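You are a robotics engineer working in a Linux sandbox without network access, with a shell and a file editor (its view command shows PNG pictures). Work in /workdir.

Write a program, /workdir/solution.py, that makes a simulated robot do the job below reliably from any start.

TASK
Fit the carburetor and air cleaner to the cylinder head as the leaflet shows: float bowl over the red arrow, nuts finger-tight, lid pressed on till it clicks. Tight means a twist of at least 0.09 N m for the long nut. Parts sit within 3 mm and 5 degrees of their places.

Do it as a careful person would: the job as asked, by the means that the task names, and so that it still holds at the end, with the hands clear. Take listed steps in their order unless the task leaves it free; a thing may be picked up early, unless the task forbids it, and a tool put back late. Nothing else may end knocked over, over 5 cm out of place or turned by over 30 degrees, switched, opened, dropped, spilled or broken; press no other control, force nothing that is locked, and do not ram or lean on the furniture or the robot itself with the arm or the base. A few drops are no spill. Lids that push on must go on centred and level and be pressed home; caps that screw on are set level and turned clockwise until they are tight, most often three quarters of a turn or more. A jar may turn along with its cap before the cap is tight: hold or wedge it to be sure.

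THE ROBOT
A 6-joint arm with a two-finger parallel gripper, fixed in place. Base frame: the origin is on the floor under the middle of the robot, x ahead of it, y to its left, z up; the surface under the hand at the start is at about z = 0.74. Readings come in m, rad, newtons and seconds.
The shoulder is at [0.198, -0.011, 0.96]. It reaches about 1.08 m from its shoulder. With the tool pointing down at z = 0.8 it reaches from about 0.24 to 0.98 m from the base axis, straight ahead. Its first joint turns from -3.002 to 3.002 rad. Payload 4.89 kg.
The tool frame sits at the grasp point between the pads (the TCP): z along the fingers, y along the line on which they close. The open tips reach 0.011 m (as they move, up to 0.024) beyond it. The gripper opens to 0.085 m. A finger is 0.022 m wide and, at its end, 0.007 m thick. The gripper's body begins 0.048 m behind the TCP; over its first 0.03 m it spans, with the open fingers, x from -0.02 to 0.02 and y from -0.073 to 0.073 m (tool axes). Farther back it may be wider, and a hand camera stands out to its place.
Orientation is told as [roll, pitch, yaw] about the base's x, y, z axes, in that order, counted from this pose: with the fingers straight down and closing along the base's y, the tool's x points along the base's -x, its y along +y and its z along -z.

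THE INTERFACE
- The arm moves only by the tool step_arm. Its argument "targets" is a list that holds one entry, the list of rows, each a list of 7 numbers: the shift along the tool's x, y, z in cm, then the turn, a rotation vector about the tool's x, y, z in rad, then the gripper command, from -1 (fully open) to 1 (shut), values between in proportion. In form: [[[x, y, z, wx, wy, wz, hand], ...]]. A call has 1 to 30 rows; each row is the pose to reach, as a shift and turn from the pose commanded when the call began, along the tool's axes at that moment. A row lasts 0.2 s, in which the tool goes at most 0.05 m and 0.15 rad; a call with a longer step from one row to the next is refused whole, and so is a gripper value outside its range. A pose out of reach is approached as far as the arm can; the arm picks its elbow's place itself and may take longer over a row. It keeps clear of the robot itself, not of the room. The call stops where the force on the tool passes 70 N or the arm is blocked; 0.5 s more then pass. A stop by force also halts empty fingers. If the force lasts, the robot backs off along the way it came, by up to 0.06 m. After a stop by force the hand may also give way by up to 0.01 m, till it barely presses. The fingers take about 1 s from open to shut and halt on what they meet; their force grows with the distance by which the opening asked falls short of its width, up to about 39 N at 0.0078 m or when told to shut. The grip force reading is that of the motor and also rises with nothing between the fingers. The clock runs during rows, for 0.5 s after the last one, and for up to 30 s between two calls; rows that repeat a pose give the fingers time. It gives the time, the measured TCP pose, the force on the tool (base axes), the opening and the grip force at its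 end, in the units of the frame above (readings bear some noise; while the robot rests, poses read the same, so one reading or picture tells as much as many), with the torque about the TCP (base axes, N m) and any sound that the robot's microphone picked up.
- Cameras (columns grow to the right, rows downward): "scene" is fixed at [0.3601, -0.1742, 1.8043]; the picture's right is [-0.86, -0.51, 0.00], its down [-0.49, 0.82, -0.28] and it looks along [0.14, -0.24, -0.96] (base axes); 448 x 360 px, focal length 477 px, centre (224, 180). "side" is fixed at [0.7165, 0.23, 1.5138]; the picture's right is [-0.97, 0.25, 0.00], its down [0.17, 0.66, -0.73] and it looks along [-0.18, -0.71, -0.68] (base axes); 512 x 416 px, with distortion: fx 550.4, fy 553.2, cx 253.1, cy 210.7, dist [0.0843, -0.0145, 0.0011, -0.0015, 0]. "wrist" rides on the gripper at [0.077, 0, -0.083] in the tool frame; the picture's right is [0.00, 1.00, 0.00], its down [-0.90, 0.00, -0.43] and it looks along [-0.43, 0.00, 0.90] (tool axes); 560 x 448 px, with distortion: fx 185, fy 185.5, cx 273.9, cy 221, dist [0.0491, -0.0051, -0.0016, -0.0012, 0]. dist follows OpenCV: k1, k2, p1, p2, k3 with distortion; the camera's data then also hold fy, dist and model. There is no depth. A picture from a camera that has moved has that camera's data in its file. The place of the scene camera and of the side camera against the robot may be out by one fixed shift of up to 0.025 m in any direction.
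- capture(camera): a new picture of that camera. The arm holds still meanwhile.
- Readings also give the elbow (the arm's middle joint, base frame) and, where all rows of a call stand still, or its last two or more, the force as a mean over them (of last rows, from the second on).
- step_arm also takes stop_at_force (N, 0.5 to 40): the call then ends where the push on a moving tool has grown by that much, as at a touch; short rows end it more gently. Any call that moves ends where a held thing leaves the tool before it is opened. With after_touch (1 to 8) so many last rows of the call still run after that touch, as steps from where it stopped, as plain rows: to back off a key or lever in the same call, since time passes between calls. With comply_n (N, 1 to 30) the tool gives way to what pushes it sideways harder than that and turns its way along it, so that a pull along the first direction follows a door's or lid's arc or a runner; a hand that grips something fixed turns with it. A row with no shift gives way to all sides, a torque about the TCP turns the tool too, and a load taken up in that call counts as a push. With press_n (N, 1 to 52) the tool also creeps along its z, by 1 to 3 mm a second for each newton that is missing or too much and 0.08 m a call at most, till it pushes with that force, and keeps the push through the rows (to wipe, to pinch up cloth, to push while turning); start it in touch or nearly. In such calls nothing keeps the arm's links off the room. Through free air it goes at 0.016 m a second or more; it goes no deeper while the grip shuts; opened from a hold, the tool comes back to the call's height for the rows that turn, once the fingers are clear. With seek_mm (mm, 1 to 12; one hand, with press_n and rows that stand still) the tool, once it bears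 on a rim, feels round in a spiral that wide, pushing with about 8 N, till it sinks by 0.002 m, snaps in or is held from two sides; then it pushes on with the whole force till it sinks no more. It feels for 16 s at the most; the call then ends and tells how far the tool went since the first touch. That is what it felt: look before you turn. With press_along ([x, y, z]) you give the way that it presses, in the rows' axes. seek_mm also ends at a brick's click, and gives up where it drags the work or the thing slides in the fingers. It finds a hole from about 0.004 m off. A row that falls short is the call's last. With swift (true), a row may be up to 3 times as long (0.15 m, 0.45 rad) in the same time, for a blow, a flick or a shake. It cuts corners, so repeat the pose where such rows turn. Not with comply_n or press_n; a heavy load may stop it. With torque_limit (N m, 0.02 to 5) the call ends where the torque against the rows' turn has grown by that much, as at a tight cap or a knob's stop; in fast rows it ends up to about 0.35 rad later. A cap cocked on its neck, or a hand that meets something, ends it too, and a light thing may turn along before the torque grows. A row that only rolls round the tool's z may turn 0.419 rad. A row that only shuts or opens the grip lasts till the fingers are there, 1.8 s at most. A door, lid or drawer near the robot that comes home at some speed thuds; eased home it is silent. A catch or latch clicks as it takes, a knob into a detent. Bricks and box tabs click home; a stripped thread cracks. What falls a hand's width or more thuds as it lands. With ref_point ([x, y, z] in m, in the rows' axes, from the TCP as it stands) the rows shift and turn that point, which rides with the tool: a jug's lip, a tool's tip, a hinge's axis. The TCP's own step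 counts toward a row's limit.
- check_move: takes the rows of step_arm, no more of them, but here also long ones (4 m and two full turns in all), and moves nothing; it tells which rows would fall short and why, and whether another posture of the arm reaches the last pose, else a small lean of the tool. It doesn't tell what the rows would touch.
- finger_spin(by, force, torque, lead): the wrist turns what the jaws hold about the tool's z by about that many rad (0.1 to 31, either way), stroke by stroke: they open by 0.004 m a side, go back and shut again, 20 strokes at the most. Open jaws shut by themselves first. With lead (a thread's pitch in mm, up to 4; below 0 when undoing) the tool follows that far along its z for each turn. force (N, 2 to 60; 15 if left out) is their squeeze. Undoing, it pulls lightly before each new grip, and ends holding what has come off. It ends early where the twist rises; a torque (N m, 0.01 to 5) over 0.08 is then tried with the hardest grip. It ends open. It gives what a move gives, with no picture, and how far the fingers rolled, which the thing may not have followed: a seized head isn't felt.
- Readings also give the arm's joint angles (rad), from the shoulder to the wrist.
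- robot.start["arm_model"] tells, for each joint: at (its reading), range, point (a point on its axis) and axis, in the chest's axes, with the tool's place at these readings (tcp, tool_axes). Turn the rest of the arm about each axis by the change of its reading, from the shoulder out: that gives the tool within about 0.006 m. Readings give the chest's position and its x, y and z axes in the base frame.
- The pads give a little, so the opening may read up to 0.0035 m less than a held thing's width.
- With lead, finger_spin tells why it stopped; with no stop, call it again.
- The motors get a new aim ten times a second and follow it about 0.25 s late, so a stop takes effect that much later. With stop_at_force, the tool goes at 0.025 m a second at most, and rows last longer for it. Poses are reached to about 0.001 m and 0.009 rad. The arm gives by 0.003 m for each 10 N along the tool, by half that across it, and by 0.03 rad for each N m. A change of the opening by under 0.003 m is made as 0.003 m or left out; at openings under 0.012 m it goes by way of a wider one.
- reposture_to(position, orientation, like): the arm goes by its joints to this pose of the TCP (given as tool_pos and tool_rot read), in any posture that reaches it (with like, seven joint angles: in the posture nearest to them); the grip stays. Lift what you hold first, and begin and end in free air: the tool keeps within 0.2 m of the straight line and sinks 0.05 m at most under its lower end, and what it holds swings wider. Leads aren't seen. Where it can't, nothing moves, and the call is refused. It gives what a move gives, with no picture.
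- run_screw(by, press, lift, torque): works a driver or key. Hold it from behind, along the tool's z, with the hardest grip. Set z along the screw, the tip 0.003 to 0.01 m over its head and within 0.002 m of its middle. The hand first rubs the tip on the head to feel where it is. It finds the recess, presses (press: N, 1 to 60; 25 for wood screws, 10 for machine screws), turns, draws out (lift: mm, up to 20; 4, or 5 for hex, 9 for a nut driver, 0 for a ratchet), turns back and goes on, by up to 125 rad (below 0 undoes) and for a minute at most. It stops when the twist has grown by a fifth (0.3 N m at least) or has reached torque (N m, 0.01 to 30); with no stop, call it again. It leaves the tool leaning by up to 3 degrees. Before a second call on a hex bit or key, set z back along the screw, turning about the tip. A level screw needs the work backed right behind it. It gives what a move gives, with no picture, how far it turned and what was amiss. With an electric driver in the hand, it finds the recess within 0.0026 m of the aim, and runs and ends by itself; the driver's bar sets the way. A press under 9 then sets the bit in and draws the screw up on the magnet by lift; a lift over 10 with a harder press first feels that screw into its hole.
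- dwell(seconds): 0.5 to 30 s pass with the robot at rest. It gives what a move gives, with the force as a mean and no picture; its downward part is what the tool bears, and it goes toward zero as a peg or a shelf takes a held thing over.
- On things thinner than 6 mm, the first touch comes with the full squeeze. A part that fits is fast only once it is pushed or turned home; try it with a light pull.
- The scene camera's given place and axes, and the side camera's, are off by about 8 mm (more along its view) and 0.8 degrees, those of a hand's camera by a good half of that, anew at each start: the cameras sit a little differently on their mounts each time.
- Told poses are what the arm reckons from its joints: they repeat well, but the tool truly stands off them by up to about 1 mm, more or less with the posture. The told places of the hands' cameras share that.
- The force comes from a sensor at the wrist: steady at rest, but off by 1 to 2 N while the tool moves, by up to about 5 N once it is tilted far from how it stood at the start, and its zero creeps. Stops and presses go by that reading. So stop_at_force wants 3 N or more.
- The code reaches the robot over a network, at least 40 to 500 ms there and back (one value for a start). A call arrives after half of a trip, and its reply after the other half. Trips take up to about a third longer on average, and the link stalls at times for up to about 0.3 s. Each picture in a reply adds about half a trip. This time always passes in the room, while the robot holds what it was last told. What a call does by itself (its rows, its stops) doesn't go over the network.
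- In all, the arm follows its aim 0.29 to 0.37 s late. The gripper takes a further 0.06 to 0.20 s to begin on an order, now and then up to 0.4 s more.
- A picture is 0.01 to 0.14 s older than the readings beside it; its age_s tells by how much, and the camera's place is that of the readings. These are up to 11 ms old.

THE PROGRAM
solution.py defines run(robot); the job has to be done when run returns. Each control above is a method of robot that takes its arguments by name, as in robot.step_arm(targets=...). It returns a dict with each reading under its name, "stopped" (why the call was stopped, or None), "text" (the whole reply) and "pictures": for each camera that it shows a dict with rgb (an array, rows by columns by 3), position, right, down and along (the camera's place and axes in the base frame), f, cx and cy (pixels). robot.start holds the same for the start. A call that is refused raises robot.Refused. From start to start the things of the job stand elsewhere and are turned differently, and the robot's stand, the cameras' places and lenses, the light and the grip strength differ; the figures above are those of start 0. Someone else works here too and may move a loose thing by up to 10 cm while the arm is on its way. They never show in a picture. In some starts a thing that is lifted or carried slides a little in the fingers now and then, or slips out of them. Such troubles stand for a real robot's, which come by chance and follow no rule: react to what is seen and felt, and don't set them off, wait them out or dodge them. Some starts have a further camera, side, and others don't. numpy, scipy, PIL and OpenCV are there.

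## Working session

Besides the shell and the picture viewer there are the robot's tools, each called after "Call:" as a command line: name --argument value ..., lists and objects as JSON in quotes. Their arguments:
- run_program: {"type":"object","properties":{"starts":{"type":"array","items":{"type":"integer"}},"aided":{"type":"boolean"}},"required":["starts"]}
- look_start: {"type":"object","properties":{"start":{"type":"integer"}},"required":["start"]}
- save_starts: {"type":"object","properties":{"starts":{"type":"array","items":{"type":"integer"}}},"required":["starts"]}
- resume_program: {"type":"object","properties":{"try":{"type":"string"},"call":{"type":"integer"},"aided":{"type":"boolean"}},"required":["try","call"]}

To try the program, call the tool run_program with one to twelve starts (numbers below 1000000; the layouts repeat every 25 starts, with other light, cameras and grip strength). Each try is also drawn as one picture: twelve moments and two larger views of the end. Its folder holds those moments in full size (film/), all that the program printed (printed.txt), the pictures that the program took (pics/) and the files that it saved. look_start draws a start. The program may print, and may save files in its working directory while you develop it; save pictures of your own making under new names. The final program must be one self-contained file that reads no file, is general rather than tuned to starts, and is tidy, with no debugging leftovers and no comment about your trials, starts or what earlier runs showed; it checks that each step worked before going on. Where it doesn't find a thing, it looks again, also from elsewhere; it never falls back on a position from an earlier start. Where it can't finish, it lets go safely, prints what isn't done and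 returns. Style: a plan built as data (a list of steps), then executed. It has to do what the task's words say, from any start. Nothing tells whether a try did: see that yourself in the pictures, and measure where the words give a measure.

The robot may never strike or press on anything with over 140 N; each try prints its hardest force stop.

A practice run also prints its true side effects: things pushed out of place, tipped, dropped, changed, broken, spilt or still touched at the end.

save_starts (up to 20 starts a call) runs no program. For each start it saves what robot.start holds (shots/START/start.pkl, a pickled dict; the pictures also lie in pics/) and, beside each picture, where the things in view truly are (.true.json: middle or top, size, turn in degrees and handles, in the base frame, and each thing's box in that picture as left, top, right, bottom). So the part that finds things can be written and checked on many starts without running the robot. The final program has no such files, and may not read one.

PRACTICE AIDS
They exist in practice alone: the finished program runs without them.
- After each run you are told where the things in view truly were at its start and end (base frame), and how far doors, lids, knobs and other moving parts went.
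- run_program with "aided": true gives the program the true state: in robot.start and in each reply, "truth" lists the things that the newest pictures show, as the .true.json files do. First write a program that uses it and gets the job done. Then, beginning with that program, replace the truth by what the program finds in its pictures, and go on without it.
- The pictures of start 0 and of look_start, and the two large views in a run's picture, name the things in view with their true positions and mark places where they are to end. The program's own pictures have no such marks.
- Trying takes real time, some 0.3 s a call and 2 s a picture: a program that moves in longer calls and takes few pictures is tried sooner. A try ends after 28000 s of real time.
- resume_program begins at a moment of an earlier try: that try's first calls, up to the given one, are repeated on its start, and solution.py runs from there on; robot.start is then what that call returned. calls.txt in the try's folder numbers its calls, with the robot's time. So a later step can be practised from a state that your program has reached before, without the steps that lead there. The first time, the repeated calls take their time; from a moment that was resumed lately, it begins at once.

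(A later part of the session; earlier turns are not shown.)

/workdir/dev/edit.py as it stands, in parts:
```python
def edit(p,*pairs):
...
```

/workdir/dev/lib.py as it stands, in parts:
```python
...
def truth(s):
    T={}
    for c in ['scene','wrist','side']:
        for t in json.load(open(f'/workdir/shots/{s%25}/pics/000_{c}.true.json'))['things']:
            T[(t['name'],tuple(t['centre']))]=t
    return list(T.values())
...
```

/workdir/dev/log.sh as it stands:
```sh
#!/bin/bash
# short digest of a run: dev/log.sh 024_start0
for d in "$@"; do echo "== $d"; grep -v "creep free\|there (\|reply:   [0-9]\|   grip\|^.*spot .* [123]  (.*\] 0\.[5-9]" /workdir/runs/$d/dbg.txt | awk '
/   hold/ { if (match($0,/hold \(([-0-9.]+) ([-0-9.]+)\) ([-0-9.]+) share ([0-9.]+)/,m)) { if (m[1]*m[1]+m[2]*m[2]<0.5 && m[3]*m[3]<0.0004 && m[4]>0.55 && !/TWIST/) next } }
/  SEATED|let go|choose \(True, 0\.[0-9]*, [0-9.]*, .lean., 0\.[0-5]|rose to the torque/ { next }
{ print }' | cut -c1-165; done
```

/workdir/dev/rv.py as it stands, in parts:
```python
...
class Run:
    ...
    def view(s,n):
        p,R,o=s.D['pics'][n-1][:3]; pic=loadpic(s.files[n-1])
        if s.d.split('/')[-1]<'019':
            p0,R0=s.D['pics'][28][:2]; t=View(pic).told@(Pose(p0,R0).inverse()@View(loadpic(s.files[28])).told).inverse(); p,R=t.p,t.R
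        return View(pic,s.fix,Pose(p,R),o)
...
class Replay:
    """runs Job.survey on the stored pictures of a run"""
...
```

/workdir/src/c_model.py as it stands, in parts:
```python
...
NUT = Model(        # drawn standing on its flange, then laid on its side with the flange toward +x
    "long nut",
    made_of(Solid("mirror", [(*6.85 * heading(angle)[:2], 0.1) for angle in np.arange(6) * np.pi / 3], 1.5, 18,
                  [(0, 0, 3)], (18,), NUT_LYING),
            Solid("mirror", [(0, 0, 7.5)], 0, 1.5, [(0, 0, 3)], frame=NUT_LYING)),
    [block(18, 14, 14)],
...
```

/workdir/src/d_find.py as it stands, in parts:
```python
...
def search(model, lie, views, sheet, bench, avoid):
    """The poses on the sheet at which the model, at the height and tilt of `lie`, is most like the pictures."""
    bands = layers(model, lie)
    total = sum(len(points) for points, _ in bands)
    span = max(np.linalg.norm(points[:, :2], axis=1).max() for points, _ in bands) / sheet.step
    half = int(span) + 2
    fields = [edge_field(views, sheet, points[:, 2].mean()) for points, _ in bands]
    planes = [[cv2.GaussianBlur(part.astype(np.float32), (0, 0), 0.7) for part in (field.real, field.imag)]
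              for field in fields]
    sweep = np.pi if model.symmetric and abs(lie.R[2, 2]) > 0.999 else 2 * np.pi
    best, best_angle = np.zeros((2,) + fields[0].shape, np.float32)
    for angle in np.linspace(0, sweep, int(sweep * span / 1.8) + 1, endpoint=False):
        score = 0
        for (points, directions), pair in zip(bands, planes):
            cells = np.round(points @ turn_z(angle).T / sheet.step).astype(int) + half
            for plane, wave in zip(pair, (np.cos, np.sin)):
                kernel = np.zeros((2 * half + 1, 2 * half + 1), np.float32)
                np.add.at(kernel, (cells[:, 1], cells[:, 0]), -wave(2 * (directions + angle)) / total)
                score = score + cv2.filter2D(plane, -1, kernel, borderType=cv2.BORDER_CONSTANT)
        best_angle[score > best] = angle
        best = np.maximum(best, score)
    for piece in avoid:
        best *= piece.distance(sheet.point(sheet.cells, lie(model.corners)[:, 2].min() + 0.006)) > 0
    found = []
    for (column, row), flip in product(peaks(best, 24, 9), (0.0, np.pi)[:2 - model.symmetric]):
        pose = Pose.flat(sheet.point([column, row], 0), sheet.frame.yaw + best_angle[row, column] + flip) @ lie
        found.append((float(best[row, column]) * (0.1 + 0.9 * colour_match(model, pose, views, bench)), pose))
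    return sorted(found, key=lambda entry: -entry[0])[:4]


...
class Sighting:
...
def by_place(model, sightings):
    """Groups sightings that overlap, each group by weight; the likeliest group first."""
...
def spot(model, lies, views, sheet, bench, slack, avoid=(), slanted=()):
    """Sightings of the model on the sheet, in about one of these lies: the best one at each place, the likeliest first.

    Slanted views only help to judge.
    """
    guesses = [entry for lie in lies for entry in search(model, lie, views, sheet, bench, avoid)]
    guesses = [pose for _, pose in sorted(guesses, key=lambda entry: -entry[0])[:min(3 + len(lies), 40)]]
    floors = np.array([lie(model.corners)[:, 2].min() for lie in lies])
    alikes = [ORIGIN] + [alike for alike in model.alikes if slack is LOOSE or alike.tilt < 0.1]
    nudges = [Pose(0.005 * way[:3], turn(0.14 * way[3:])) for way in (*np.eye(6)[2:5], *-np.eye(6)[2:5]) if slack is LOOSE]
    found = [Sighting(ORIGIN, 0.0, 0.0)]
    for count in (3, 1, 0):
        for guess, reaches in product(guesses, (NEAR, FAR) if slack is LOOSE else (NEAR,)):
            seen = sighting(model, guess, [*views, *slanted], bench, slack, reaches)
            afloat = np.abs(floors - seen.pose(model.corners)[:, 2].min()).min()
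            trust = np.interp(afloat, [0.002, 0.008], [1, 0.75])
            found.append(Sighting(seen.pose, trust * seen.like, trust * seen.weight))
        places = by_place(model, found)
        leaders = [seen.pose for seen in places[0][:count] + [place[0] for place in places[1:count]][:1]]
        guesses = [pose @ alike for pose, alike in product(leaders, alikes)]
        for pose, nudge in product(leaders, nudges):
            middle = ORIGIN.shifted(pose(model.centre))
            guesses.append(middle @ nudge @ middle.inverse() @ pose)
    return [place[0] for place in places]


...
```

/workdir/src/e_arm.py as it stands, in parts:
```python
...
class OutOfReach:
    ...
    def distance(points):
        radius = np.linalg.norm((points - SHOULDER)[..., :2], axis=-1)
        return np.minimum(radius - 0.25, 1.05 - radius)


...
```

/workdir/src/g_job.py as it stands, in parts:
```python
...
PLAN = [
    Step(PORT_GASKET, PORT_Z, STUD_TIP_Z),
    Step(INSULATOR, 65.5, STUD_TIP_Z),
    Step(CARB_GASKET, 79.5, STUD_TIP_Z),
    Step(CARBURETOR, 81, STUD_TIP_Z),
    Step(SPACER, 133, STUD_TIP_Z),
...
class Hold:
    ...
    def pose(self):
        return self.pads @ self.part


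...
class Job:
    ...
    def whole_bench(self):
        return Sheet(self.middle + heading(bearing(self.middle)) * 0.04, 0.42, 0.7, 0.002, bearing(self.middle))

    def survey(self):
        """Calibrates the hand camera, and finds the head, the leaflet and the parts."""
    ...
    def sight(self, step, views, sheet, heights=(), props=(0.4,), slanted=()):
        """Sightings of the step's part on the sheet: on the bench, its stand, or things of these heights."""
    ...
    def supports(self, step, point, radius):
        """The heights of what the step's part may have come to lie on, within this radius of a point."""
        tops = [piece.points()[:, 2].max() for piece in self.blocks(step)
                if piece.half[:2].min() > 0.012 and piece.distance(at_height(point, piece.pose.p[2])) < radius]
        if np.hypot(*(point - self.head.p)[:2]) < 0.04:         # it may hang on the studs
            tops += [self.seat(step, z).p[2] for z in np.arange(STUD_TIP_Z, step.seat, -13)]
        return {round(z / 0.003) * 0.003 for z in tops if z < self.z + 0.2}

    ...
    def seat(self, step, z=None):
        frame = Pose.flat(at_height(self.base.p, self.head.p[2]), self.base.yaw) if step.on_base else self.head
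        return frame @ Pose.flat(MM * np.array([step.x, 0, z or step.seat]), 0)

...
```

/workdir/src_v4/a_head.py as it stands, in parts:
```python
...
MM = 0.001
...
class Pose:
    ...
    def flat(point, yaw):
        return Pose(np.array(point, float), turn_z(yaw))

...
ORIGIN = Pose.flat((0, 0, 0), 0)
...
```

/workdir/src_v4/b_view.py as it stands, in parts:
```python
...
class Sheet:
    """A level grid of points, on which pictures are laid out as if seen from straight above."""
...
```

```bash
cd /workdir && cat dev/e15.py; cat dev/plan.py | head -50
```

```text
# ---- experiment: drop each part on its way to the head, and get it back
_fo=Hand.follow
def _follow(h,poses,**o):
    if _S.get('drop') is None or not h.carrying: return _fo(h,poses,**o)
    run=np.cumsum(np.linalg.norm(np.diff([h.aim.p]+[p.p for p in poses],axis=0),axis=1))
    if run[-1]<_S['drop']: _S['drop']-=run[-1]; return _fo(h,poses,**o)
    k=int(np.argmax(run>=_S['drop'])); _S['drop']=None; poses=(poses+poses[-1:]*3)[:k+3]
    steps=[h.aim.inverse()@p for p in poses]
    h.order('step_arm',targets=[[[*map(float,100*s.p),*map(float,turn_of(s.R)),float(max(-1,1-2*(h.asked+(.02 if i>=k else 0))/FULL_OPENING))] for i,s in enumerate(steps)]])
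    raise Trouble('DROPPED')
Hand.follow=_follow
def _get(j,step):
    losses=0
    for n in range(TRIES):
        try:
            j.advance(step)
            if j.hold: return n+1
        except Trouble as t:
            j.recover(step,t); losses+=isinstance(t,Lost)
            if losses>0: break
    return 0
def _exp(j):
    j.survey(); h=j.hand; rng=np.random.default_rng(int(abs(j.head.p[0]*1e5))); j.on_stack=lambda s:False; j.set_on=lambda s:None; j.base=j.seat(BASE_STEP)
    for step in [PLAN[i] for i in ORDER]:
        nm=step.model.name; dbg('=====',nm)
        try:
            if not _get(j,step): print(nm,'NOT TAKEN'); continue
            goal=j.tool_at(step,j.best_goal(step,j.hold.pose,j.hold.grasp.opening)[1],j.clear_height(step))
            _S['drop']=rng.uniform(.25,1.0)*np.linalg.norm(goal.p-h.pose.p)
            try: j.travel(goal); _S['drop']=1e-9; h.rise(.002)
            except Trouble as t: j.recover(step,t)
            t0=_t.time(); n=_get(j,step); t=_true(nm,h.pose.p)
            txt=f"{nm} {'OK' if n else 'FAILED'} {n} {_t.time()-t0:.0f}s"+(f" tilt {t['tilt']} vs {np.degrees((h.pose@j.hold.pose).tilt):.0f}" if n and t else '')
            print(txt); dbg('RESULT',txt)
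            if n: j.set_down(step)
        except Trouble as t: print(nm,'trouble',t); j.recover(step,t)
Job.run=_exp
_rc2=Job.recover
def _quiet(j,s,t):
    import io,contextlib
    with contextlib.redirect_stdout(io.StringIO()): _rc2(j,s,t)
Job.recover=_quiet
ORDER=(8,10,9,6,4,0)
exec(open('/workdir/dev/lib.py').read())
HEADS=pickle.load(open('/workdir/dev/heads.pkl','rb'))
OFFS={'insulator block':(0,12),'carburetor':(2.5,-11.2)}
class Rob:
    def __init__(s,k): s.start=pickle.load(open(f'/workdir/shots/{k}/start.pkl','rb'))
def relayout(j,rng):
    """positions as in another layout, jittered, with new turns, not overlapping"""
    k=int(rng.integers(25)); o,_=make(k); new={}; obs=[b for b in j.fixed]
    def clear(bl): return all(b.distance(a.pose.p)>0.015 and a.distance(b.pose.p)>0.02 for a in obs for b in bl) and all(a.distance(np.linspace(b.points(),b.points()[::-1][[2,1,0]*9] if 0 else np.roll(b.points(),3,0),4).reshape(-1,3)).min()>0.006 for a in obs for b in bl)
    rel={s:o.head.inverse()@p for s,p in o.places.items()}; G=[s for s in PLAN if s.model.rest]
    for s in [PLAN[2]]+[s for s in PLAN if s not in G]:
        for _ in range(300):
            p=j.head@Pose.flat(rel[s].p+[*rng.normal(0,.035,2),0],rel[s].yaw+rng.normal(0,.3) if s in G else rng.uniform(-np.pi,np.pi))
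            ps={q:p@rel[s].inverse()@rel[q] for q in G} if s in G else {s:p}
            bl=[b.at(v) for q,v in ps.items() for b in q.model.bulk+([STAND] if q in G else [])]
            if clear(bl) and all(.33<np.hypot(*v.p[:2])<(1.07 if s not in G else .98) for v in ps.values()): break
        new.update(ps); obs+=bl
    j.places=new
def make(k,seed=0,jit=0.0):
    rng=np.random.default_rng(seed*100+k); j=Job(Rob(k)); h=j.hand; T=truth(k); log=[]
    j.head=Pose.flat(at_height(HEADS[k][0],.74),np.round(HEADS[k][1]/(np.pi/4))*np.pi/4); j.fixed=[b.at(j.head) for b in HEAD.bulk]
    for t in T:
        if t['name']=='carburetor leaflet':
            y=np.radians(t['yaw']); j.fixed+=[b.at(Pose.flat(at_height(t['centre'],.74)-.091*heading(y+np.pi/2),y)) for b in LEAFLET.bulk]; break
    for s in PLAN:
        t=next(t for t in T if t['name']==s.model.name); T.remove(t)
        y=np.radians(t['yaw']) if s.model is not NUT else rng.uniform(-np.pi,np.pi); o=OFFS.get(s.model.name,(0,0))
        j.places[s]=Pose.flat(at_height(t['centre'],.74+s.model.rest)-turn_z(y)@[o[0]*MM,o[1]*MM,0],y)
    if seed>=10: relayout(j,rng)
    j.fixed+=[STAND.at(p) for s,p in j.places.items() if s.model.rest]
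    j.stands={s:p for s,p in j.places.items() if s.model.rest}; j.first_blocks=j.blocks()
    j.area=cv2.convexHull(np.float32([p.p[:2] for p in (j.head,*j.places.values())]))
    j.calls=0
    def follow(poses,**o):
        j.calls+=1
        for p in poses:
            if not (np.linalg.norm(posture(p)[2][2]-SHOULDER)<0.816 and abs(posture(p)[1])<3.05): log.append(f'UNREACH {np.linalg.norm(posture(p)[2][2]-SHOULDER):.3f} {posture(p)[1]:.2f}'); break
        h.pose=h.aim=poses[-1]; h.opening=max(h.asked,j.hold.grasp.width if j.hold else 0); h.gripping=True; h.reply=dict(stopped=None,text='heard twist')
    h.follow=follow; h.look=lambda:None; h.order=lambda *a,**k:None
    j.still_there=lambda *a:True; j.measure_hold=lambda:j.hold.pose
    def find(step): j.view(at_height(j.places[step].p,j.z),0.15,0)
    j.find=find
    ch=j.grasp_for
    def grasp_for(step,pose):
        g=ch(step,pose)
        if g is None: log.append('NO GRASP')
        elif g.cost>(0.6 if step.model is not NUT else 0.9): log.append(f"{step.model.name[-9:]}:{'' if g.fits else 'FETCH '}c{g.cost:.2f} l{np.degrees(lean_of(pose@g.tool)):.0f} o{(g.opening-g.width)*1000:.0f}")
        return g
    j.grasp_for=grasp_for
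    def recover(s,t):
```

```bash
cd /workdir && cat > /tmp/b.py <<'E'
exec(open('/workdir/dev/rv.py').read())
from multiprocessing import Pool
r=Run('/workdir/runs/052_start22')
def eul(p): return np.degrees(Rotation.from_matrix(p.R).as_euler('xyz')).round()
j=Replay(r,22); j.survey(); step=PLAN[-1]; j.fallen.add(step)
j.places={s:j.seat(s) if not s.on_base else j.head@Pose.flat((0,0,s.seat*MM),0) for s in PLAN[:-1] if s.model is not NUT}
def job(a):
    ns,mid,half=a; t=time.time(); vs=[r.view(n) for n in ns]
    S=j.sight(step,vs,j.whole_bench() if mid is None else Sheet(np.array(mid),half,half,.002),() if mid is None else j.supports(step,np.array(mid),.1))
    return ns[0],[((s.pose.p*1000).round().tolist(),eul(s.pose).tolist(),f'{s.like:.2f} {s.weight:.1f}') for s in S[:2]],round(time.time()-t)
J=[([*range(117,124),*range(150,157)],None,0),((111,112,113),(.544,-.429,.74),.21),((157,158,159),(.285,-.264,.74),.09),((157,158,159),(.285,-.264,.74),.21),((131,132,133),(.66,-.59,.74),.21)]
with Pool(2) as p:
    for x in p.imap(job,J): print(x,flush=True)
E
export OMP_NUM_THREADS=1 OPENBLAS_NUM_THREADS=1; python3 /tmp/b.py
```

```text
(117, [([285.0, -264.0, 740.0], [1.0, -0.0, 6.0], '0.79 43.5'), ([672.0, -601.0, 804.0], [177.0, 21.0, -45.0], '0.20 13.4')], 182)
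(111, [([679.0, -642.0, 790.0], [179.0, 8.0, 39.0], '0.37 12.0'), ([681.0, -268.0, 778.0], [97.0, -2.0, -142.0], '0.19 6.1')], 40)
(157, [([285.0, -264.0, 740.0], [0.0, 1.0, 6.0], '0.62 14.8'), ([-1.0, -20.0, -0.0], [-26.0, -16.0, 25.0], '0.17 4.4')], 16)
(157, [([285.0, -264.0, 740.0], [0.0, 1.0, 6.0], '0.62 14.8'), ([-1.0, -20.0, -0.0], [-26.0, -16.0, 25.0], '0.17 4.4')], 28)
(131, [([653.0, -396.0, 769.0], [80.0, 3.0, -136.0], '0.24 7.8'), ([648.0, -636.0, 804.0], [31.0, 86.0, 86.0], '0.16 4.6')], 27)
```

```bash
cd /workdir && python3 - <<'E'
exec(open('dev/edit.py').read())
edit('src/d_find.py',
("    found = [Sighting(ORIGIN, 0.0, 0.0)]\n    for count","    found = []\n    for count"),
("""            trust = np.interp(afloat, [0.002, 0.008], [1, 0.75])
""","""            trespass = sum(np.mean(piece.distance(seen.pose(model.edges.point)) < -0.003) for piece in avoid)
            trust = np.interp(afloat, [0.002, 0.008], [1, 0.75]) * np.interp(trespass, [0.02, 0.1], [1, 0.6])
"""),
("""        places = by_place(model, found)
        leaders = [seen.pose for seen in places[0][:count] + [place[0] for place in places[1:count]][:1]]
""","""        places = by_place(model, found)
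        leaders = [seen.pose for place, share in zip(places, (count, count // 2)) for seen in place[:share]]
"""),
("    return [place[0] for place in places]\n","    return [place[0] for place in places] or [Sighting(ORIGIN, 0.0, 0.0)]\n"))
edit('src/e_arm.py',("1.05 - radius","1.1 - radius"))
E
export OMP_NUM_THREADS=1 OPENBLAS_NUM_THREADS=1; sed -i 's/J=\[(\[\*range(117,124),\*range(150,157)\],None,0),/J=[/' /tmp/b.py; python3 /tmp/b.py; dev/build.sh
```

```text
(111, [([679.0, -642.0, 790.0], [179.0, 8.0, 39.0], '0.22 7.2'), ([585.0, -352.0, 770.0], [94.0, -2.0, -46.0], '0.20 4.9')], 39)
(157, [([285.0, -264.0, 740.0], [0.0, 1.0, 6.0], '0.62 14.8')], 15)
(157, [([285.0, -264.0, 740.0], [0.0, 1.0, 6.0], '0.62 14.8')], 27)
(131, [([654.0, -398.0, 773.0], [79.0, 6.0, -138.0], '0.22 7.0'), ([685.0, -549.0, 758.0], [23.0, 5.0, -129.0], '0.14 3.5')], 28)
1955 solution.py
```

```bash
cd /workdir && cat > dev/t13.py <<'E'
# survey regression on stored runs
exec(open('/workdir/dev/rv.py').read())
from multiprocessing import Pool
OFFS={'insulator block':(0,12),'carburetor':(2.5,-11.2)}
def job(d):
    r=Run(d); k=int(d.split('start')[-1]); j=Replay(r,k); t=time.time(); j.survey(); T=truth(k); bad=[]
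    for s in PLAN:
        if s not in j.places: bad.append(s.model.name+' missing'); continue
        e=min(np.linalg.norm((j.places[s]([*MM*np.array(OFFS.get(s.model.name,(0,0))),0])-t['centre'])[:2]) for t in T if t['name']==s.model.name)
        if e>.008: bad.append(f'{s.model.name} {e*1000:.0f}')
    return d[-11:],bad,round(time.time()-t)
with Pool(2) as p:
    for x in p.imap(job,sorted(glob.glob('/workdir/runs/'+sys.argv[1]))): print(x,end=' ',flush=True)
E
export OMP_NUM_THREADS=1 OPENBLAS_NUM_THREADS=1; python3 dev/t13.py '05[0-2]_*'
```

```text
('050_start11', [], 77) ('050_start12', [], 77) ('/050_start7', [], 73) ('/050_start9', [], 73) ('051_start13', [], 66) ('051_start14', [], 74) ('051_start15', [], 73) ('051_start16', [], 72) ('051_start17', [], 82) ('051_start18', [], 84) ('052_start19', [], 77) ('052_start20', [], 72) ('052_start21', [], 77) ('052_start22', [], 74) 
```

Call:
run_program --starts '[22,23,24,0,1,2]' --aided true

```text
start 22: the program ran to its end; ended at 1642 s after 645 calls; force stops 0; side effects: none; picture: runs/053_start22/film.png
truly, at the start (base frame, m): port gasket middle [0.591, -0.175, 0.755], turned -98.0 degrees; insulator block middle [0.667, -0.009, 0.747], turned 58.0 degrees; carburetor gasket middle [0.656, -0.185, 0.755], turned -98.0 degrees; carburetor middle [0.863, -0.161, 0.766], turned 49.0 degrees; spacer plate middle [0.72, -0.194, 0.756], turned -98.0 degrees; air cleaner base middle [0.176, -0.555, 0.746], turned 9.0 degrees; pleated filter middle [0.36, -0.746, 0.754], turned -127.0 degrees; foam pad middle [0.499, -0.394, 0.744], turned 137.0 degrees; long nut middle [0.412, -0.434, 0.747], turned -107.0 degrees; long nut middle [0.46, -0.477, 0.747], turned -27.0 degrees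; air cleaner lid middle [0.551, -0.589, 0.761], turned -132.0 degrees; gasket stand middle [0.655, -0.184, 0.747], turned -98.0 degrees
truly, at the end (base frame, m): port gasket middle [0.612, -0.329, 0.805], turned -135.0 degrees; insulator block middle [0.621, -0.338, 0.812], turned -135.0 degrees; carburetor gasket middle [0.611, -0.329, 0.82], turned -135.0 degrees; carburetor middle [0.601, -0.322, 0.847], turned -135.0 degrees; spacer plate middle [0.612, -0.329, 0.875], turned -136.0 degrees; air cleaner base middle [0.611, -0.329, 0.883], turned -135.0 degrees; pleated filter middle [0.611, -0.33, 0.895], turned 45.0 degrees; foam pad middle [0.611, -0.329, 0.913], turned 45.0 degrees; long nut middle [0.627, -0.314, 0.89], turned 69.0 degrees; long nut middle [0.596, -0.344, 0.89], turned 96.0 degrees; air cleaner lid middle [0.611, -0.329, 0.902], turned 45.0 degrees; gasket stand middle [0.655, -0.185, 0.747], turned -98.0 degrees; carburetor leaflet middle [0.828, -0.578, 0.873], turned -131.0 degrees
port gasket: fitted
insulator block: fitted
carburetor gasket: fitted
carburetor: fitted
spacer plate: fitted
air cleaner base: fitted
long nut: fitted
long nut: fitted
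pleated filter: fitted
foam pad: fitted
air cleaner lid: fitted

start 23: the program ran to its end; ended at 1350 s after 536 calls; force stops 0; side effects: none; picture: runs/053_start23/film.png
truly, at the start (base frame, m): port gasket middle [0.75, -0.255, 0.755], turned -106.0 degrees; insulator block middle [1.002, -0.176, 0.747], turned 71.0 degrees; carburetor gasket middle [0.812, -0.273, 0.755], turned -106.0 degrees; carburetor middle [0.715, -0.126, 0.766], turned 7.0 degrees; spacer plate middle [0.875, -0.29, 0.756], turned -106.0 degrees; air cleaner base middle [0.577, -0.497, 0.746], turned -27.0 degrees; pleated filter middle [0.332, -0.671, 0.754], turned -41.0 degrees; foam pad middle [0.762, -0.449, 0.744], turned -32.0 degrees; long nut middle [0.437, -0.358, 0.747], turned -22.0 degrees; long nut middle [0.316, -0.511, 0.747], turned 31.0 degrees; air cleaner lid middle [0.499, -0.811, 0.761], turned -170.0 degrees
truly, at the end (base frame, m): port gasket middle [0.648, -0.364, 0.805], turned -134.0 degrees; insulator block middle [0.656, -0.373, 0.812], turned -135.0 degrees; carburetor gasket middle [0.647, -0.364, 0.82], turned -135.0 degrees; carburetor middle [0.637, -0.357, 0.847], turned -136.0 degrees; spacer plate middle [0.647, -0.364, 0.875], turned -136.0 degrees; air cleaner base middle [0.647, -0.365, 0.883], turned 45.0 degrees; pleated filter middle [0.646, -0.365, 0.895], turned 45.0 degrees; foam pad middle [0.647, -0.365, 0.913], turned 45.0 degrees; long nut middle [0.662, -0.349, 0.89], turned 80.0 degrees; long nut middle [0.632, -0.379, 0.89], turned 110.0 degrees; air cleaner lid middle [0.647, -0.365, 0.902], turned 45.0 degrees; gasket stand middle [0.812, -0.272, 0.747], turned -106.0 degrees; carburetor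 leaflet middle [0.858, -0.639, 0.873], turned -137.0 degrees
port gasket: fitted
insulator block: fitted
carburetor gasket: fitted
carburetor: fitted
spacer plate: fitted
air cleaner base: fitted
long nut: fitted
long nut: fitted
pleated filter: fitted
foam pad: fitted
air cleaner lid: fitted

start 24: the program ran to its end; ended at 10954 s after 3245 calls; force stops 20, the hardest at 148 N; side effects: wh bearing tipped; wh bearing was pushed out of place; picture: runs/053_start24/film.png
truly, at the start (base frame, m): port gasket middle [0.62, 0.177, 0.755], turned -96.0 degrees; insulator block middle [0.496, 0.203, 0.747], turned -60.0 degrees; carburetor gasket middle [0.684, 0.17, 0.755], turned -96.0 degrees; carburetor middle [0.691, 0.273, 0.766], turned -157.0 degrees; spacer plate middle [0.749, 0.163, 0.756], turned -96.0 degrees; air cleaner base middle [0.418, -0.132, 0.746], turned -173.0 degrees; pleated filter middle [0.502, -0.425, 0.754], turned -37.0 degrees; foam pad middle [0.728, -0.161, 0.744], turned 38.0 degrees; long nut middle [0.735, -0.525, 0.747], turned -74.0 degrees; long nut middle [0.422, -0.228, 0.747], turned -148.0 degrees; air cleaner lid middle [0.674, -0.337, 0.761], turned 149.0 degrees; gasket stand middle [0.684, 0.17, 0.747], turned -96.0 degrees; axle nut middle [0.545, 0.525, 0.746], turned -78.0 degrees; hub cap middle [0.64, 0.495, 0.754], turned -90.0 degrees
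truly, at the end (base frame, m): port gasket middle [0.565, 0.0, 0.805], turned -90.0 degrees; insulator block middle [0.577, 0.0, 0.812], turned -91.0 degrees; carburetor gasket middle [0.565, 0.0, 0.82], turned -90.0 degrees; carburetor middle [0.552, -0.004, 0.847], turned -90.0 degrees; spacer plate middle [0.565, -0.001, 0.875], turned -90.0 degrees; air cleaner base middle [0.565, 0.0, 0.883], turned 90.0 degrees; pleated filter middle [0.502, -0.425, 0.754], turned -37.0 degrees; foam pad middle [0.728, -0.161, 0.744], turned 38.0 degrees; long nut middle [0.565, 0.022, 0.89], turned 78.0 degrees; long nut middle [0.56, 0.047, 0.89], turned 119.0 degrees; air cleaner lid middle [0.674, -0.337, 0.761], turned 149.0 degrees; carburetor leaflet middle [0.911, -0.073, 0.873], turned -90.0 degrees; masking tape middle [0.92, -0.45, 0.752], turned -90.0 degrees
port gasket: fitted
insulator block: fitted
carburetor gasket: fitted
carburetor: fitted
spacer plate: fitted
air cleaner base: fitted
long nut: it does not go on
long nut: fitted
long nut: the fingers missed it
long nut: it is no longer where it was seen
long nut: it cannot be reached
long nut: it is no longer where it was seen
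long nut: the arm fell short of a pose
long nut: it is no longer where it was seen
long nut: it is no longer where it was seen
long nut: it cannot be reached
Stopped: the long nut could not be fitted.  Not done: long nut, pleated filter, foam pad, air cleaner lid.

start 0: the program ran to its end; ended at 1453 s after 544 calls; force stops 0; side effects: none; picture: runs/053_start0/film.png
truly, at the start (base frame, m): port gasket middle [0.648, -0.263, 0.755], turned -125.0 degrees; insulator block middle [0.844, -0.29, 0.747], turned -170.0 degrees; carburetor gasket middle [0.702, -0.299, 0.755], turned -125.0 degrees; carburetor middle [0.54, -0.23, 0.766], turned -161.0 degrees; spacer plate middle [0.755, -0.336, 0.756], turned -125.0 degrees; air cleaner base middle [0.354, -0.468, 0.746], turned -21.0 degrees; pleated filter middle [0.525, -0.573, 0.754], turned -55.0 degrees; foam pad middle [0.211, -0.57, 0.744], turned 56.0 degrees; long nut middle [0.599, -0.481, 0.747], turned -63.0 degrees; long nut middle [0.311, -0.68, 0.747], turned 88.0 degrees; air cleaner lid middle [0.358, -0.793, 0.761], turned 115.0 degrees
truly, at the end (base frame, m): port gasket middle [0.577, -0.364, 0.805], turned -136.0 degrees; insulator block middle [0.585, -0.372, 0.812], turned -135.0 degrees; carburetor gasket middle [0.576, -0.364, 0.82], turned -136.0 degrees; carburetor middle [0.565, -0.357, 0.847], turned -136.0 degrees; spacer plate middle [0.577, -0.364, 0.875], turned -136.0 degrees; air cleaner base middle [0.576, -0.364, 0.883], turned -135.0 degrees; pleated filter middle [0.577, -0.364, 0.895], turned -135.0 degrees; foam pad middle [0.576, -0.364, 0.913], turned 45.0 degrees; long nut middle [0.561, -0.379, 0.89], turned -160.0 degrees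; long nut middle [0.591, -0.349, 0.89], turned 65.0 degrees; air cleaner lid middle [0.576, -0.364, 0.902], turned 45.0 degrees; gasket stand middle [0.702, -0.299, 0.747], turned -125.0 degrees; carburetor leaflet middle [0.794, -0.634, 0.873], turned -135.0 degrees
port gasket: fitted
insulator block: fitted
carburetor gasket: fitted
carburetor: fitted
spacer plate: fitted
air cleaner base: it is no longer where it was seen
air cleaner base: fitted
long nut: fitted
long nut: fitted
pleated filter: fitted
foam pad: fitted
air cleaner lid: fitted

start 1: the program ran to its end; ended at 1405 s after 575 calls; force stops 0; side effects: none; picture: runs/053_start1/film.png
truly, at the start (base frame, m): port gasket middle [0.72, 0.372, 0.755], turned -112.0 degrees; insulator block middle [0.895, 0.551, 0.747], turned -127.0 degrees; carburetor gasket middle [0.781, 0.349, 0.755], turned -112.0 degrees; carburetor middle [0.624, 0.369, 0.766], turned 27.0 degrees; spacer plate middle [0.841, 0.325, 0.756], turned -112.0 degrees; air cleaner base middle [0.595, 0.065, 0.746], turned 101.0 degrees; pleated filter middle [0.732, -0.136, 0.754], turned 63.0 degrees; foam pad middle [0.929, 0.018, 0.744], turned -144.0 degrees; long nut middle [0.856, 0.159, 0.747], turned 16.0 degrees; long nut middle [0.852, -0.066, 0.747], turned 75.0 degrees; air cleaner lid middle [0.955, -0.19, 0.761], turned -51.0 degrees
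truly, at the end (base frame, m): port gasket middle [0.765, 0.2, 0.805], turned -88.0 degrees; insulator block middle [0.778, 0.2, 0.812], turned -90.0 degrees; carburetor gasket middle [0.765, 0.199, 0.82], turned -90.0 degrees; carburetor middle [0.753, 0.197, 0.847], turned -90.0 degrees; spacer plate middle [0.766, 0.199, 0.875], turned -90.0 degrees; air cleaner base middle [0.765, 0.199, 0.883], turned -90.0 degrees; pleated filter middle [0.764, 0.199, 0.895], turned 90.0 degrees; foam pad middle [0.765, 0.199, 0.913], turned -90.0 degrees; long nut middle [0.765, 0.178, 0.89], turned 170.0 degrees; long nut middle [0.765, 0.221, 0.89], turned 138.0 degrees; air cleaner lid middle [0.765, 0.199, 0.902], turned -91.0 degrees; gasket stand middle [0.78, 0.349, 0.747], turned -112.0 degrees; carburetor leaflet middle [1.113, 0.109, 0.873], turned -91.0 degrees
port gasket: fitted
insulator block: fitted
carburetor gasket: fitted
carburetor: fitted
spacer plate: fitted
air cleaner base: fitted
long nut: fitted
long nut: fitted
pleated filter: fitted
foam pad: fitted
air cleaner lid: fitted

start 2: the program ran to its end; ended at 1472 s after 645 calls; force stops 0; side effects: none; picture: runs/053_start2/film.png
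truly, at the start (base frame, m): port gasket middle [0.521, 0.274, 0.755], turned -56.0 degrees; insulator block middle [0.717, 0.516, 0.747], turned 90.0 degrees; carburetor gasket middle [0.575, 0.31, 0.755], turned -56.0 degrees; carburetor middle [0.725, 0.198, 0.766], turned 2.0 degrees; spacer plate middle [0.628, 0.347, 0.756], turned -56.0 degrees; air cleaner base middle [0.496, -0.013, 0.746], turned 93.0 degrees; pleated filter middle [0.733, 0.068, 0.754], turned -136.0 degrees; foam pad middle [0.438, -0.213, 0.744], turned 27.0 degrees; long nut middle [0.752, -0.185, 0.747], turned 27.0 degrees; long nut middle [0.613, -0.297, 0.747], turned 111.0 degrees; air cleaner lid middle [0.817, -0.296, 0.761], turned 163.0 degrees
truly, at the end (base frame, m): port gasket middle [0.615, 0.15, 0.805], turned -90.0 degrees; insulator block middle [0.627, 0.15, 0.812], turned -90.0 degrees; carburetor gasket middle [0.615, 0.15, 0.82], turned -90.0 degrees; carburetor middle [0.602, 0.147, 0.847], turned -90.0 degrees; spacer plate middle [0.615, 0.15, 0.875], turned -90.0 degrees; air cleaner base middle [0.616, 0.149, 0.883], turned -90.0 degrees; pleated filter middle [0.616, 0.149, 0.895], turned -90.0 degrees; foam pad middle [0.616, 0.148, 0.913], turned 90.0 degrees; long nut middle [0.615, 0.128, 0.89], turned 90.0 degrees; long nut middle [0.615, 0.171, 0.89], turned 126.0 degrees; air cleaner lid middle [0.616, 0.149, 0.902], turned -90.0 degrees; gasket stand middle [0.574, 0.31, 0.747], turned -56.0 degrees; carburetor leaflet middle [0.955, 0.027, 0.873], turned -87.0 degrees
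port gasket: fitted
insulator block: fitted
carburetor gasket: fitted
carburetor: fitted
spacer plate: fitted
air cleaner base: fitted
long nut: fitted
long nut: fitted
pleated filter: fitted
foam pad: it slipped in the fingers
foam pad: fitted
air cleaner lid: fitted
```

```bash
cd /workdir; wc -l runs/053_start24/dbg.txt; dev/log.sh 053_start24 | grep -v "reply: stopped in row [0-9]*: touch\|no clear way" | sed -n '1,125p' | cut -c1-158
```

```text
442 runs/053_start24/dbg.txt
== 053_start24
[79s p12] SURVEY [ 2.124 -0.344 -3.188  7.361 10.069 -3.416] 0.7401 (566.6 0.2 739.7) rv(0.003 -0.001 -1.570) 0.76 12 missing []
[558s p65]   choose (True, 1.12, 0.0138, 'lean', 0.39)
[610s p70]     creep TOUCH (-21.6 0.2 149.0) -0.2 0.3 0.0 0.4 0.0
[622s p71]     creep TOUCH (-21.8 0.1 151.3) 0.2 0.6 0.3 0.3
[624s p72]    hold (2.3 2.7) -0.004 share 0.35 0.70 n=90 TRUE (2.0 1.1 7.9) tilt 0
[634s p72]     creep TOUCH (-20.4 0.0 149.6) 0.8 0.7 0.6 0.8 2.8
[637s p73]    hold (2.6 8.9) -0.001 share 0.22 0.54 n=90 TRUE (2.6 1.3 12.7) tilt 6
[645s p73]     creep TOUCH (-22.4 0.2 156.5) -0.6 0.0
[646s p74]    hold (2.5 9.0) -0.360 share 0.37 0.54 n=90 TRUE (1.3 0.9 14.2) tilt 6
[658s p74]     creep TOUCH (-21.6 1.1 149.9) 0.0 0.3 0.2 1.0 2.3
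[660s p75]    hold (3.0 9.3) -0.361 share 0.39 0.39 n=90 TRUE (0.5 1.6 12.9) tilt 26
[673s p75]     creep TOUCH (-21.7 -1.1 148.4) 0.4 0.1 0.1 0.4 0.2 0.2
[703s p80]   NOT SEATED long nut (-14.8 8.6 7.4) rv(0.002 2.275 -2.165) 0.31 TRUE (564 39 890) y120 t0
[716s p83] spot long nut 3 FALLEN (735.5 144.1 756.9) [9 5 173] 0.46 w10.1 /11.5 40s TRUE (564 39 890) y120 t0
[775s p86] spot long nut 3 FALLEN (816.3 71.5 743.1) [26 5 -87] 0.50 w11.2 /11.7 37s TRUE (564 39 890) y120 t0
[881s p103] spot long nut 3 FALLEN (548.7 580.2 742.4) [16 20 78] 0.46 w10.4 /10.8 27s TRUE (564 39 890) y120 t0
[938s p106] spot long nut 3 FALLEN (542.8 586.3 749.3) [2 48 115] 0.40 w9.0 /8.5 36s TRUE (564 39 890) y120 t0
[997s p109] spot long nut 3 FALLEN (663.6 -591.4 747.8) [11 31 -175] 0.36 w8.1 /8.3 28s TRUE (735 -525 747) y-74 t93
[1054s p112] spot long nut 3 FALLEN (737.1 -525.2 740.4) [-4 3 107] 0.71 w15.9 /15.5 31s TRUE (735 -525 747) y-74 t93
[1054s p112]   choose (False, 2.02, 0.0182, 'lean', 0.0)
[1105s p115]   free place (688.9 -515.6 740.7) rv(0.000 0.000 1.854)
[1146s p118] spot long nut 3 FALLEN (686.4 -517.4 742.9) [16 2 107] 0.60 w13.6 /13.3 33s TRUE (688 -516 747) y-74 t93
[1206s p121] spot long nut 3 FALLEN (687.9 -515.8 740.5) [6 -3 107] 0.63 w13.9 /13.9 31s TRUE (688 -516 747) y-74 t93
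[1268s p126]    hold (-9.0 9.1) 0.001 share 0.43 0.67 n=85 TRUE (5.0 0.6 17.8) tilt 0
[1274s p127]    hold (-9.2 9.1) -0.001 share 0.56 0.64 n=85 TRUE (4.9 0.5 17.7) tilt 0
[1280s p128]    hold (-9.6 9.0) -0.001 share 0.65 0.71 n=85 TRUE (6.1 0.4 18.1) tilt 0
[1285s p129]    hold (-10.1 8.9) -0.003 share 0.56 0.65 n=85 TRUE (5.4 1.0 18.4) tilt 1
[1290s p130]    hold (-9.5 9.4) -0.007 share 0.66 0.70 n=85 TRUE (4.9 0.7 17.7) tilt 1
[1296s p131]    hold (-8.8 10.0) -0.006 share 0.68 0.68 n=85 TRUE (4.0 0.8 19.1) tilt 1
[1301s p132]    hold (-8.8 10.1) -0.005 share 0.62 0.62 n=85 TRUE (3.3 0.7 18.9) tilt 1
[1306s p133]    hold (-8.8 10.2) -0.004 share 0.62 0.63 n=85 TRUE (3.5 1.2 18.5) tilt 1
[1311s p134]    hold (-9.1 10.2) -0.003 share 0.60 0.60 n=85 TRUE (3.8 0.9 18.6) tilt 1
[1317s p135]    hold (-9.2 10.3) -0.002 share 0.62 0.62 n=85 TRUE (3.7 1.3 18.5) tilt 1
[1322s p136]    hold (-9.2 10.4) -0.002 share 0.64 0.64 n=85 TRUE (3.9 1.8 19.1) tilt 1
[1327s p137]    hold (-9.2 10.5) -0.002 share 0.54 0.56 n=85 TRUE (3.6 1.1 19.3) tilt 1
[1333s p138]    hold (-9.3 10.6) -0.004 share 0.64 0.64 n=85 TRUE (3.6 1.1 19.4) tilt 1
[1338s p139]    hold (-9.3 10.7) -0.004 share 0.69 0.69 n=85 TRUE (3.6 1.5 19.6) tilt 1
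[1341s p139] !! TROUBLE set_on it does not go on
[1341s p139]   recover long nut held (564.2 56.4 914.8)
[1346s p139]   free place (668.9 24.4 740.7) rv(-0.000 -0.000 -2.071)
[1398s p142] spot long nut 3 FALLEN (671.0 23.6 740.6) [4 -5 -119] 0.63 w14.0 /12.8 51s TRUE (670 24 747) y61 t93
[1460s p145] spot long nut 3 FALLEN (676.0 21.8 743.3) [62 -4 -117] 0.54 w11.8 /11.3 33s TRUE (670 24 747) y61 t93
[1557s p162] spot long nut 3 FALLEN (670.9 23.5 740.7) [4 -6 -120] 0.62 w13.8 /12.0 32s TRUE (670 24 747) y61 t93
[1619s p165] spot long nut 3 FALLEN (665.8 27.8 743.8) [-64 -4 -122] 0.53 w11.8 /11.2 32s TRUE (670 24 747) y61 t93
[1673s p168] spot long nut 3 FALLEN (548.5 581.7 739.8) [-6 -4 -126] 0.45 w10.1 /11.0 27s TRUE (564 39 890) y121 t0
[1728s p171] spot long nut 3 FALLEN (535.1 585.7 749.2) [-42 81 1] 0.41 w9.2 /8.5 39s TRUE (564 39 890) y121 t0
[1788s p174] spot long nut 3 FALLEN (688.1 -592.1 741.1) [-4 8 0] 0.38 w8.5 /8.5 29s TRUE (670 24 747) y61 t93
[1846s p177] spot long nut 3 FALLEN (691.6 -583.6 743.8) [13 5 1] 0.32 w7.1 /8.1 38s TRUE (670 24 747) y61 t93
[1902s p180] spot long nut 3 FALLEN (929.4 352.7 740.5) [-28 4 -106] 0.55 w12.0 /11.6 27s TRUE (670 24 747) y61 t93
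[1951s p183] spot long nut 3 FALLEN (936.6 406.3 739.7) [3 -1 33] 0.38 w8.4 /9.1 37s TRUE (670 24 747) y61 t93
[2053s p200] spot long nut 3 FALLEN (671.2 23.2 741.1) [6 -6 -119] 0.61 w13.6 /12.6 30s TRUE (670 24 747) y61 t93
[2113s p203] spot long nut 3 FALLEN (670.4 25.0 740.0) [-5 -2 -120] 0.55 w12.1 /11.6 31s TRUE (670 24 747) y61 t93
[2150s p203]     reply: stopped in row 6: the force on the tool pass   (992.2 266.3 842.6) [-3.8, -0.2, 0.3] 0.0855
[2150s p203] !! TROUBLE move the arm met something
[2175s p206] spot long nut 3 FALLEN (548.6 583.2 740.4) [-11 -7 -127] 0.48 w10.6 /10.3 23s TRUE (564 39 890) y121 t0
[2227s p209] spot long nut 3 FALLEN (540.4 595.3 743.9) [-29 -17 -123] 0.36 w8.0 /7.8 36s TRUE (564 39 890) y121 t0
[2281s p212] spot long nut 3 FALLEN (538.2 597.1 750.5) [81 -54 58] 0.53 w11.8 /10.9 27s TRUE (564 39 890) y121 t0
[2337s p215] spot long nut 3 FALLEN (537.1 601.4 740.4) [6 -5 179] 0.34 w7.6 /7.3 34s TRUE (564 39 890) y121 t0
[2412s p220]     creep TOUCH (-21.7 0.0 147.9) 1.6 0.4 0.1 0.1 0.2 0.2
[2414s p220]     creep TOUCH (-21.7 -0.1 147.9) 3.3
[2439s p222]     creep TOUCH (0.2 -0.1 3.6) 0.1 0.3 0.8
[2652s p227] spot long nut 3  (652.3 -572.5 740.1) [0 0 176] 0.24 w5.4 /5.2 6s TRUE (565 22 890) y78 t0
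[2682s p230] spot long nut 3 FALLEN (573.5 -583.7 737.3) [-2 5 -180] 0.40 w9.0 /9.4 34s TRUE (565 22 890) y78 t0
[2741s p233] spot long nut 3 FALLEN (507.8 -607.8 744.0) [5 -21 -90] 0.48 w10.7 /9.8 35s TRUE (565 22 890) y78 t0
[2839s p250] spot long nut 3 FALLEN (542.6 584.3 747.1) [-35 -27 -65] 0.52 w10.8 /10.9 26s TRUE (560 47 890) y119 t0
[2894s p253] spot long nut 3 FALLEN (536.5 588.4 750.2) [29 47 64] 0.40 w8.8 /7.9 35s TRUE (560 47 890) y119 t0
[2953s p256] spot long nut 3 FALLEN (668.8 -589.3 746.9) [-9 31 174] 0.41 w9.2 /9.1 26s TRUE (565 22 890) y78 t0
[3008s p259] spot long nut 3 FALLEN (707.5 -584.5 742.6) [11 -25 6] 0.31 w7.1 /7.2 34s TRUE (565 22 890) y78 t0
[3059s p262] spot long nut 3 FALLEN (862.8 -572.7 745.5) [-7 -7 7] 0.30 w6.6 /6.6 27s TRUE (565 22 890) y78 t0
[3108s p265] spot long nut 3 FALLEN (777.8 -572.5 745.4) [-8 13 -8] 0.37 w8.3 /8.2 31s TRUE (565 22 890) y78 t0
[3147s p265]     reply: stopped in row 7: the force on the tool pass   (989.0 344.6 830.3) [-3.4, -0.2, 0.2] 0.0851
[3147s p265] !! TROUBLE move the arm met something
[3208s p279]     reply: stopped in row 6: the force on the tool pass   (996.2 263.7 839.3) [-5.1, -1.9, 2.8] 0.0858
[3208s p279] !! TROUBLE move the arm met something
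[3233s p282] spot long nut 3 FALLEN (549.8 582.5 738.9) [-1 -2 -124] 0.47 w10.4 /10.5 27s TRUE (560 47 890) y119 t0
[3289s p285] spot long nut 3 FALLEN (534.5 586.6 748.7) [-15 78 18] 0.41 w9.2 /7.7 30s TRUE (560 47 890) y119 t0
[3343s p288] spot long nut 3 FALLEN (540.5 595.6 739.2) [-6 4 -28] 0.49 w10.9 /10.9 28s TRUE (560 47 890) y119 t0
[3400s p291] spot long nut 3 FALLEN (542.9 595.3 745.3) [-31 -27 -166] 0.34 w7.5 /7.5 33s TRUE (560 47 890) y119 t0
[3444s p292]     reply: stopped in row 2: the force on the tool pass   (969.3 374.4 864.5) [-1.5, 0.8, 2.0] 0.0847
[3444s p292] !! TROUBLE move the arm met something
[3444s p292]   choose (False, 2.19, 0.014, 'lean', 0.08) RESCUE (5.9 -0.0 22.2) slope 0.08
[3474s p294] !! TROUBLE take the fingers missed it
[3474s p294]   recover long nut  (505.4 -604.9 766.8)
[3499s p297] spot long nut 3 FALLEN (354.6 -605.5 741.5) [49 -2 -82] 0.58 w13.2 /12.7 36s TRUE (565 22 890) y78 t0
[3558s p300] spot long nut 3 FALLEN (332.4 -609.4 739.3) [4 -6 92] 0.33 w7.2 /7.8 34s TRUE (565 22 890) y78 t0
[3657s p317] spot long nut 3 FALLEN (550.7 590.8 738.7) [-13 -4 -75] 0.47 w10.3 /11.7 29s TRUE (560 47 890) y119 t0
[3715s p320] spot long nut 3 FALLEN (538.3 601.2 739.5) [-5 4 12] 0.35 w7.8 /7.3 37s TRUE (560 47 890) y119 t0
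[3775s p323] spot long nut 3 FALLEN (686.1 -592.2 741.9) [7 11 -178] 0.40 w8.9 /8.8 28s TRUE (565 22 890) y78 t0
[3832s p326] spot long nut 3 FALLEN (689.7 -584.8 740.3) [11 -8 5] 0.34 w7.6 /7.7 36s TRUE (565 22 890) y78 t0
[3875s p326]     reply: stopped in row 3: the force on the tool pass   (1002.5 366.8 825.0) [-10.1, -3.5, 2.1] 0.0847
[3875s p326] !! TROUBLE move the arm met something
[3880s p326] !! TROUBLE move the arm fell short of a pose
[3880s p326]    short: at (1001.0 367.8 857.6) rv(0.120 2.556 -0.042) goal (1002.5 366.8 860.0) rv(0.135 2.548 -0.041) gap (0.003025159708397205, 0.0144033722
[3880s p326]     every row is in reach
[3943s p340]     reply: stopped in row 6: the force on the tool pass   (991.5 268.2 841.5) [-3.3, -0.4, -0.5] 0.0855
[3943s p340] !! TROUBLE move the arm met something
[3969s p343] spot long nut 3 FALLEN (550.4 578.9 741.5) [1 -5 -127] 0.43 w9.6 /10.6 22s TRUE (560 47 890) y119 t0
[4019s p346] spot long nut 3 FALLEN (537.3 588.0 749.5) [47 50 93] 0.43 w9.5 /8.3 34s TRUE (560 47 890) y119 t0
[4056s p349] spot long nut 3 FALLEN (943.6 419.6 740.0) [-5 5 -146] 0.58 w12.8 /14.1 26s TRUE (560 47 890) y119 t0
[4105s p352] spot long nut 3 FALLEN (948.3 348.2 741.7) [-24 -9 -119] 0.41 w9.2 /10.1 34s TRUE (560 47 890) y119 t0
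[4159s p355] spot long nut 3 FALLEN (539.2 590.2 742.9) [-22 3 -6] 0.46 w10.3 /10.2 26s TRUE (560 47 890) y119 t0
[4214s p358] spot long nut 3 FALLEN (549.7 601.9 743.6) [-31 -25 126] 0.36 w7.9 /7.6 34s TRUE (560 47 890) y119 t0
[4214s p358]   choose (False, 2.2, 0.0185, 'lean', 0.42) RESCUE (-9.0 5.2 19.4) slope 0.03
[4265s p361]   free place (668.9 284.4 744.1) rv(0.000 0.000 1.111)
[4307s p364] spot long nut 3 FALLEN (799.6 116.3 756.8) [21 -1 -94] 0.49 w11.0 /10.5 40s TRUE (560 47 890) y119 t0
[4367s p367] spot long nut 3 FALLEN (718.0 184.7 732.4) [52 3 176] 0.48 w10.8 /13.9 37s TRUE (560 47 890) y119 t0
[4470s p384] spot long nut 3 FALLEN (609.8 479.2 743.0) [-34 24 -61] 0.23 w5.2 /4.8 30s TRUE (560 47 890) y119 t0
[4529s p387] spot long nut 3 FALLEN (683.2 -592.0 741.0) [-3 3 2] 0.36 w8.0 /8.1 29s TRUE (565 22 890) y78 t0
[4587s p390] spot long nut 3 FALLEN (692.9 -581.5 744.6) [-19 26 -178] 0.28 w6.4 /6.9 37s TRUE (565 22 890) y78 t0
[4630s p390]     reply: stopped in row 3: the force on the tool pass   (1002.4 366.6 824.2) [-7.7, -2.4, 2.8] 0.0847
[4630s p390] !! TROUBLE move the arm met something
[4646s p391]     reply: stopped in row 8: the force on the tool pass   (971.3 367.0 861.9) [-12.0, -4.6, 3.5] 0.084
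[4646s p391] !! TROUBLE move the arm met something
[4706s p405]     reply: stopped in row 6: the force on the tool pass   (991.6 267.5 845.5) [-3.2, -0.9, -0.2] 0.0851
[4706s p405] !! TROUBLE move the arm met something
[4732s p408] spot long nut 3 FALLEN (554.0 580.4 737.9) [17 3 -87] 0.28 w6.3 /6.3 21s TRUE (560 47 890) y119 t0
[4782s p411] spot long nut 3 FALLEN (527.1 661.8 741.2) [-12 9 87] 0.27 w5.9 /6.0 31s TRUE (560 47 890) y119 t0
[4836s p414] spot long nut 3 FALLEN (548.8 604.1 744.5) [-31 13 86] 0.33 w7.3 /7.6 24s TRUE (560 47 890) y119 t0
[4889s p417] spot long nut 3 FALLEN (536.9 676.7 744.9) [-33 -28 111] 0.26 w5.7 /5.9 29s TRUE (560 47 890) y119 t0
[4925s p420] spot long nut 3 FALLEN (942.1 417.4 745.0) [-9 20 -146] 0.54 w11.9 /12.5 24s TRUE (560 47 890) y119 t0
[4971s p423] spot long nut 3 FALLEN (951.8 332.0 740.0) [-36 -1 75] 0.41 w9.1 /9.1 29s TRUE (560 47 890) y119 t0
[4971s p423]   NO GRASP
[4971s p423]   way out (717.8 188.5 782.5) rv(0.437 -3.111 -0.000) (-8.9 35.9 0.0) rv(0.000 0.000 0.000)
[5015s p423]     creep TOUCH (-0.2 -0.1 15.7) -0.1 0.3 0.0
```

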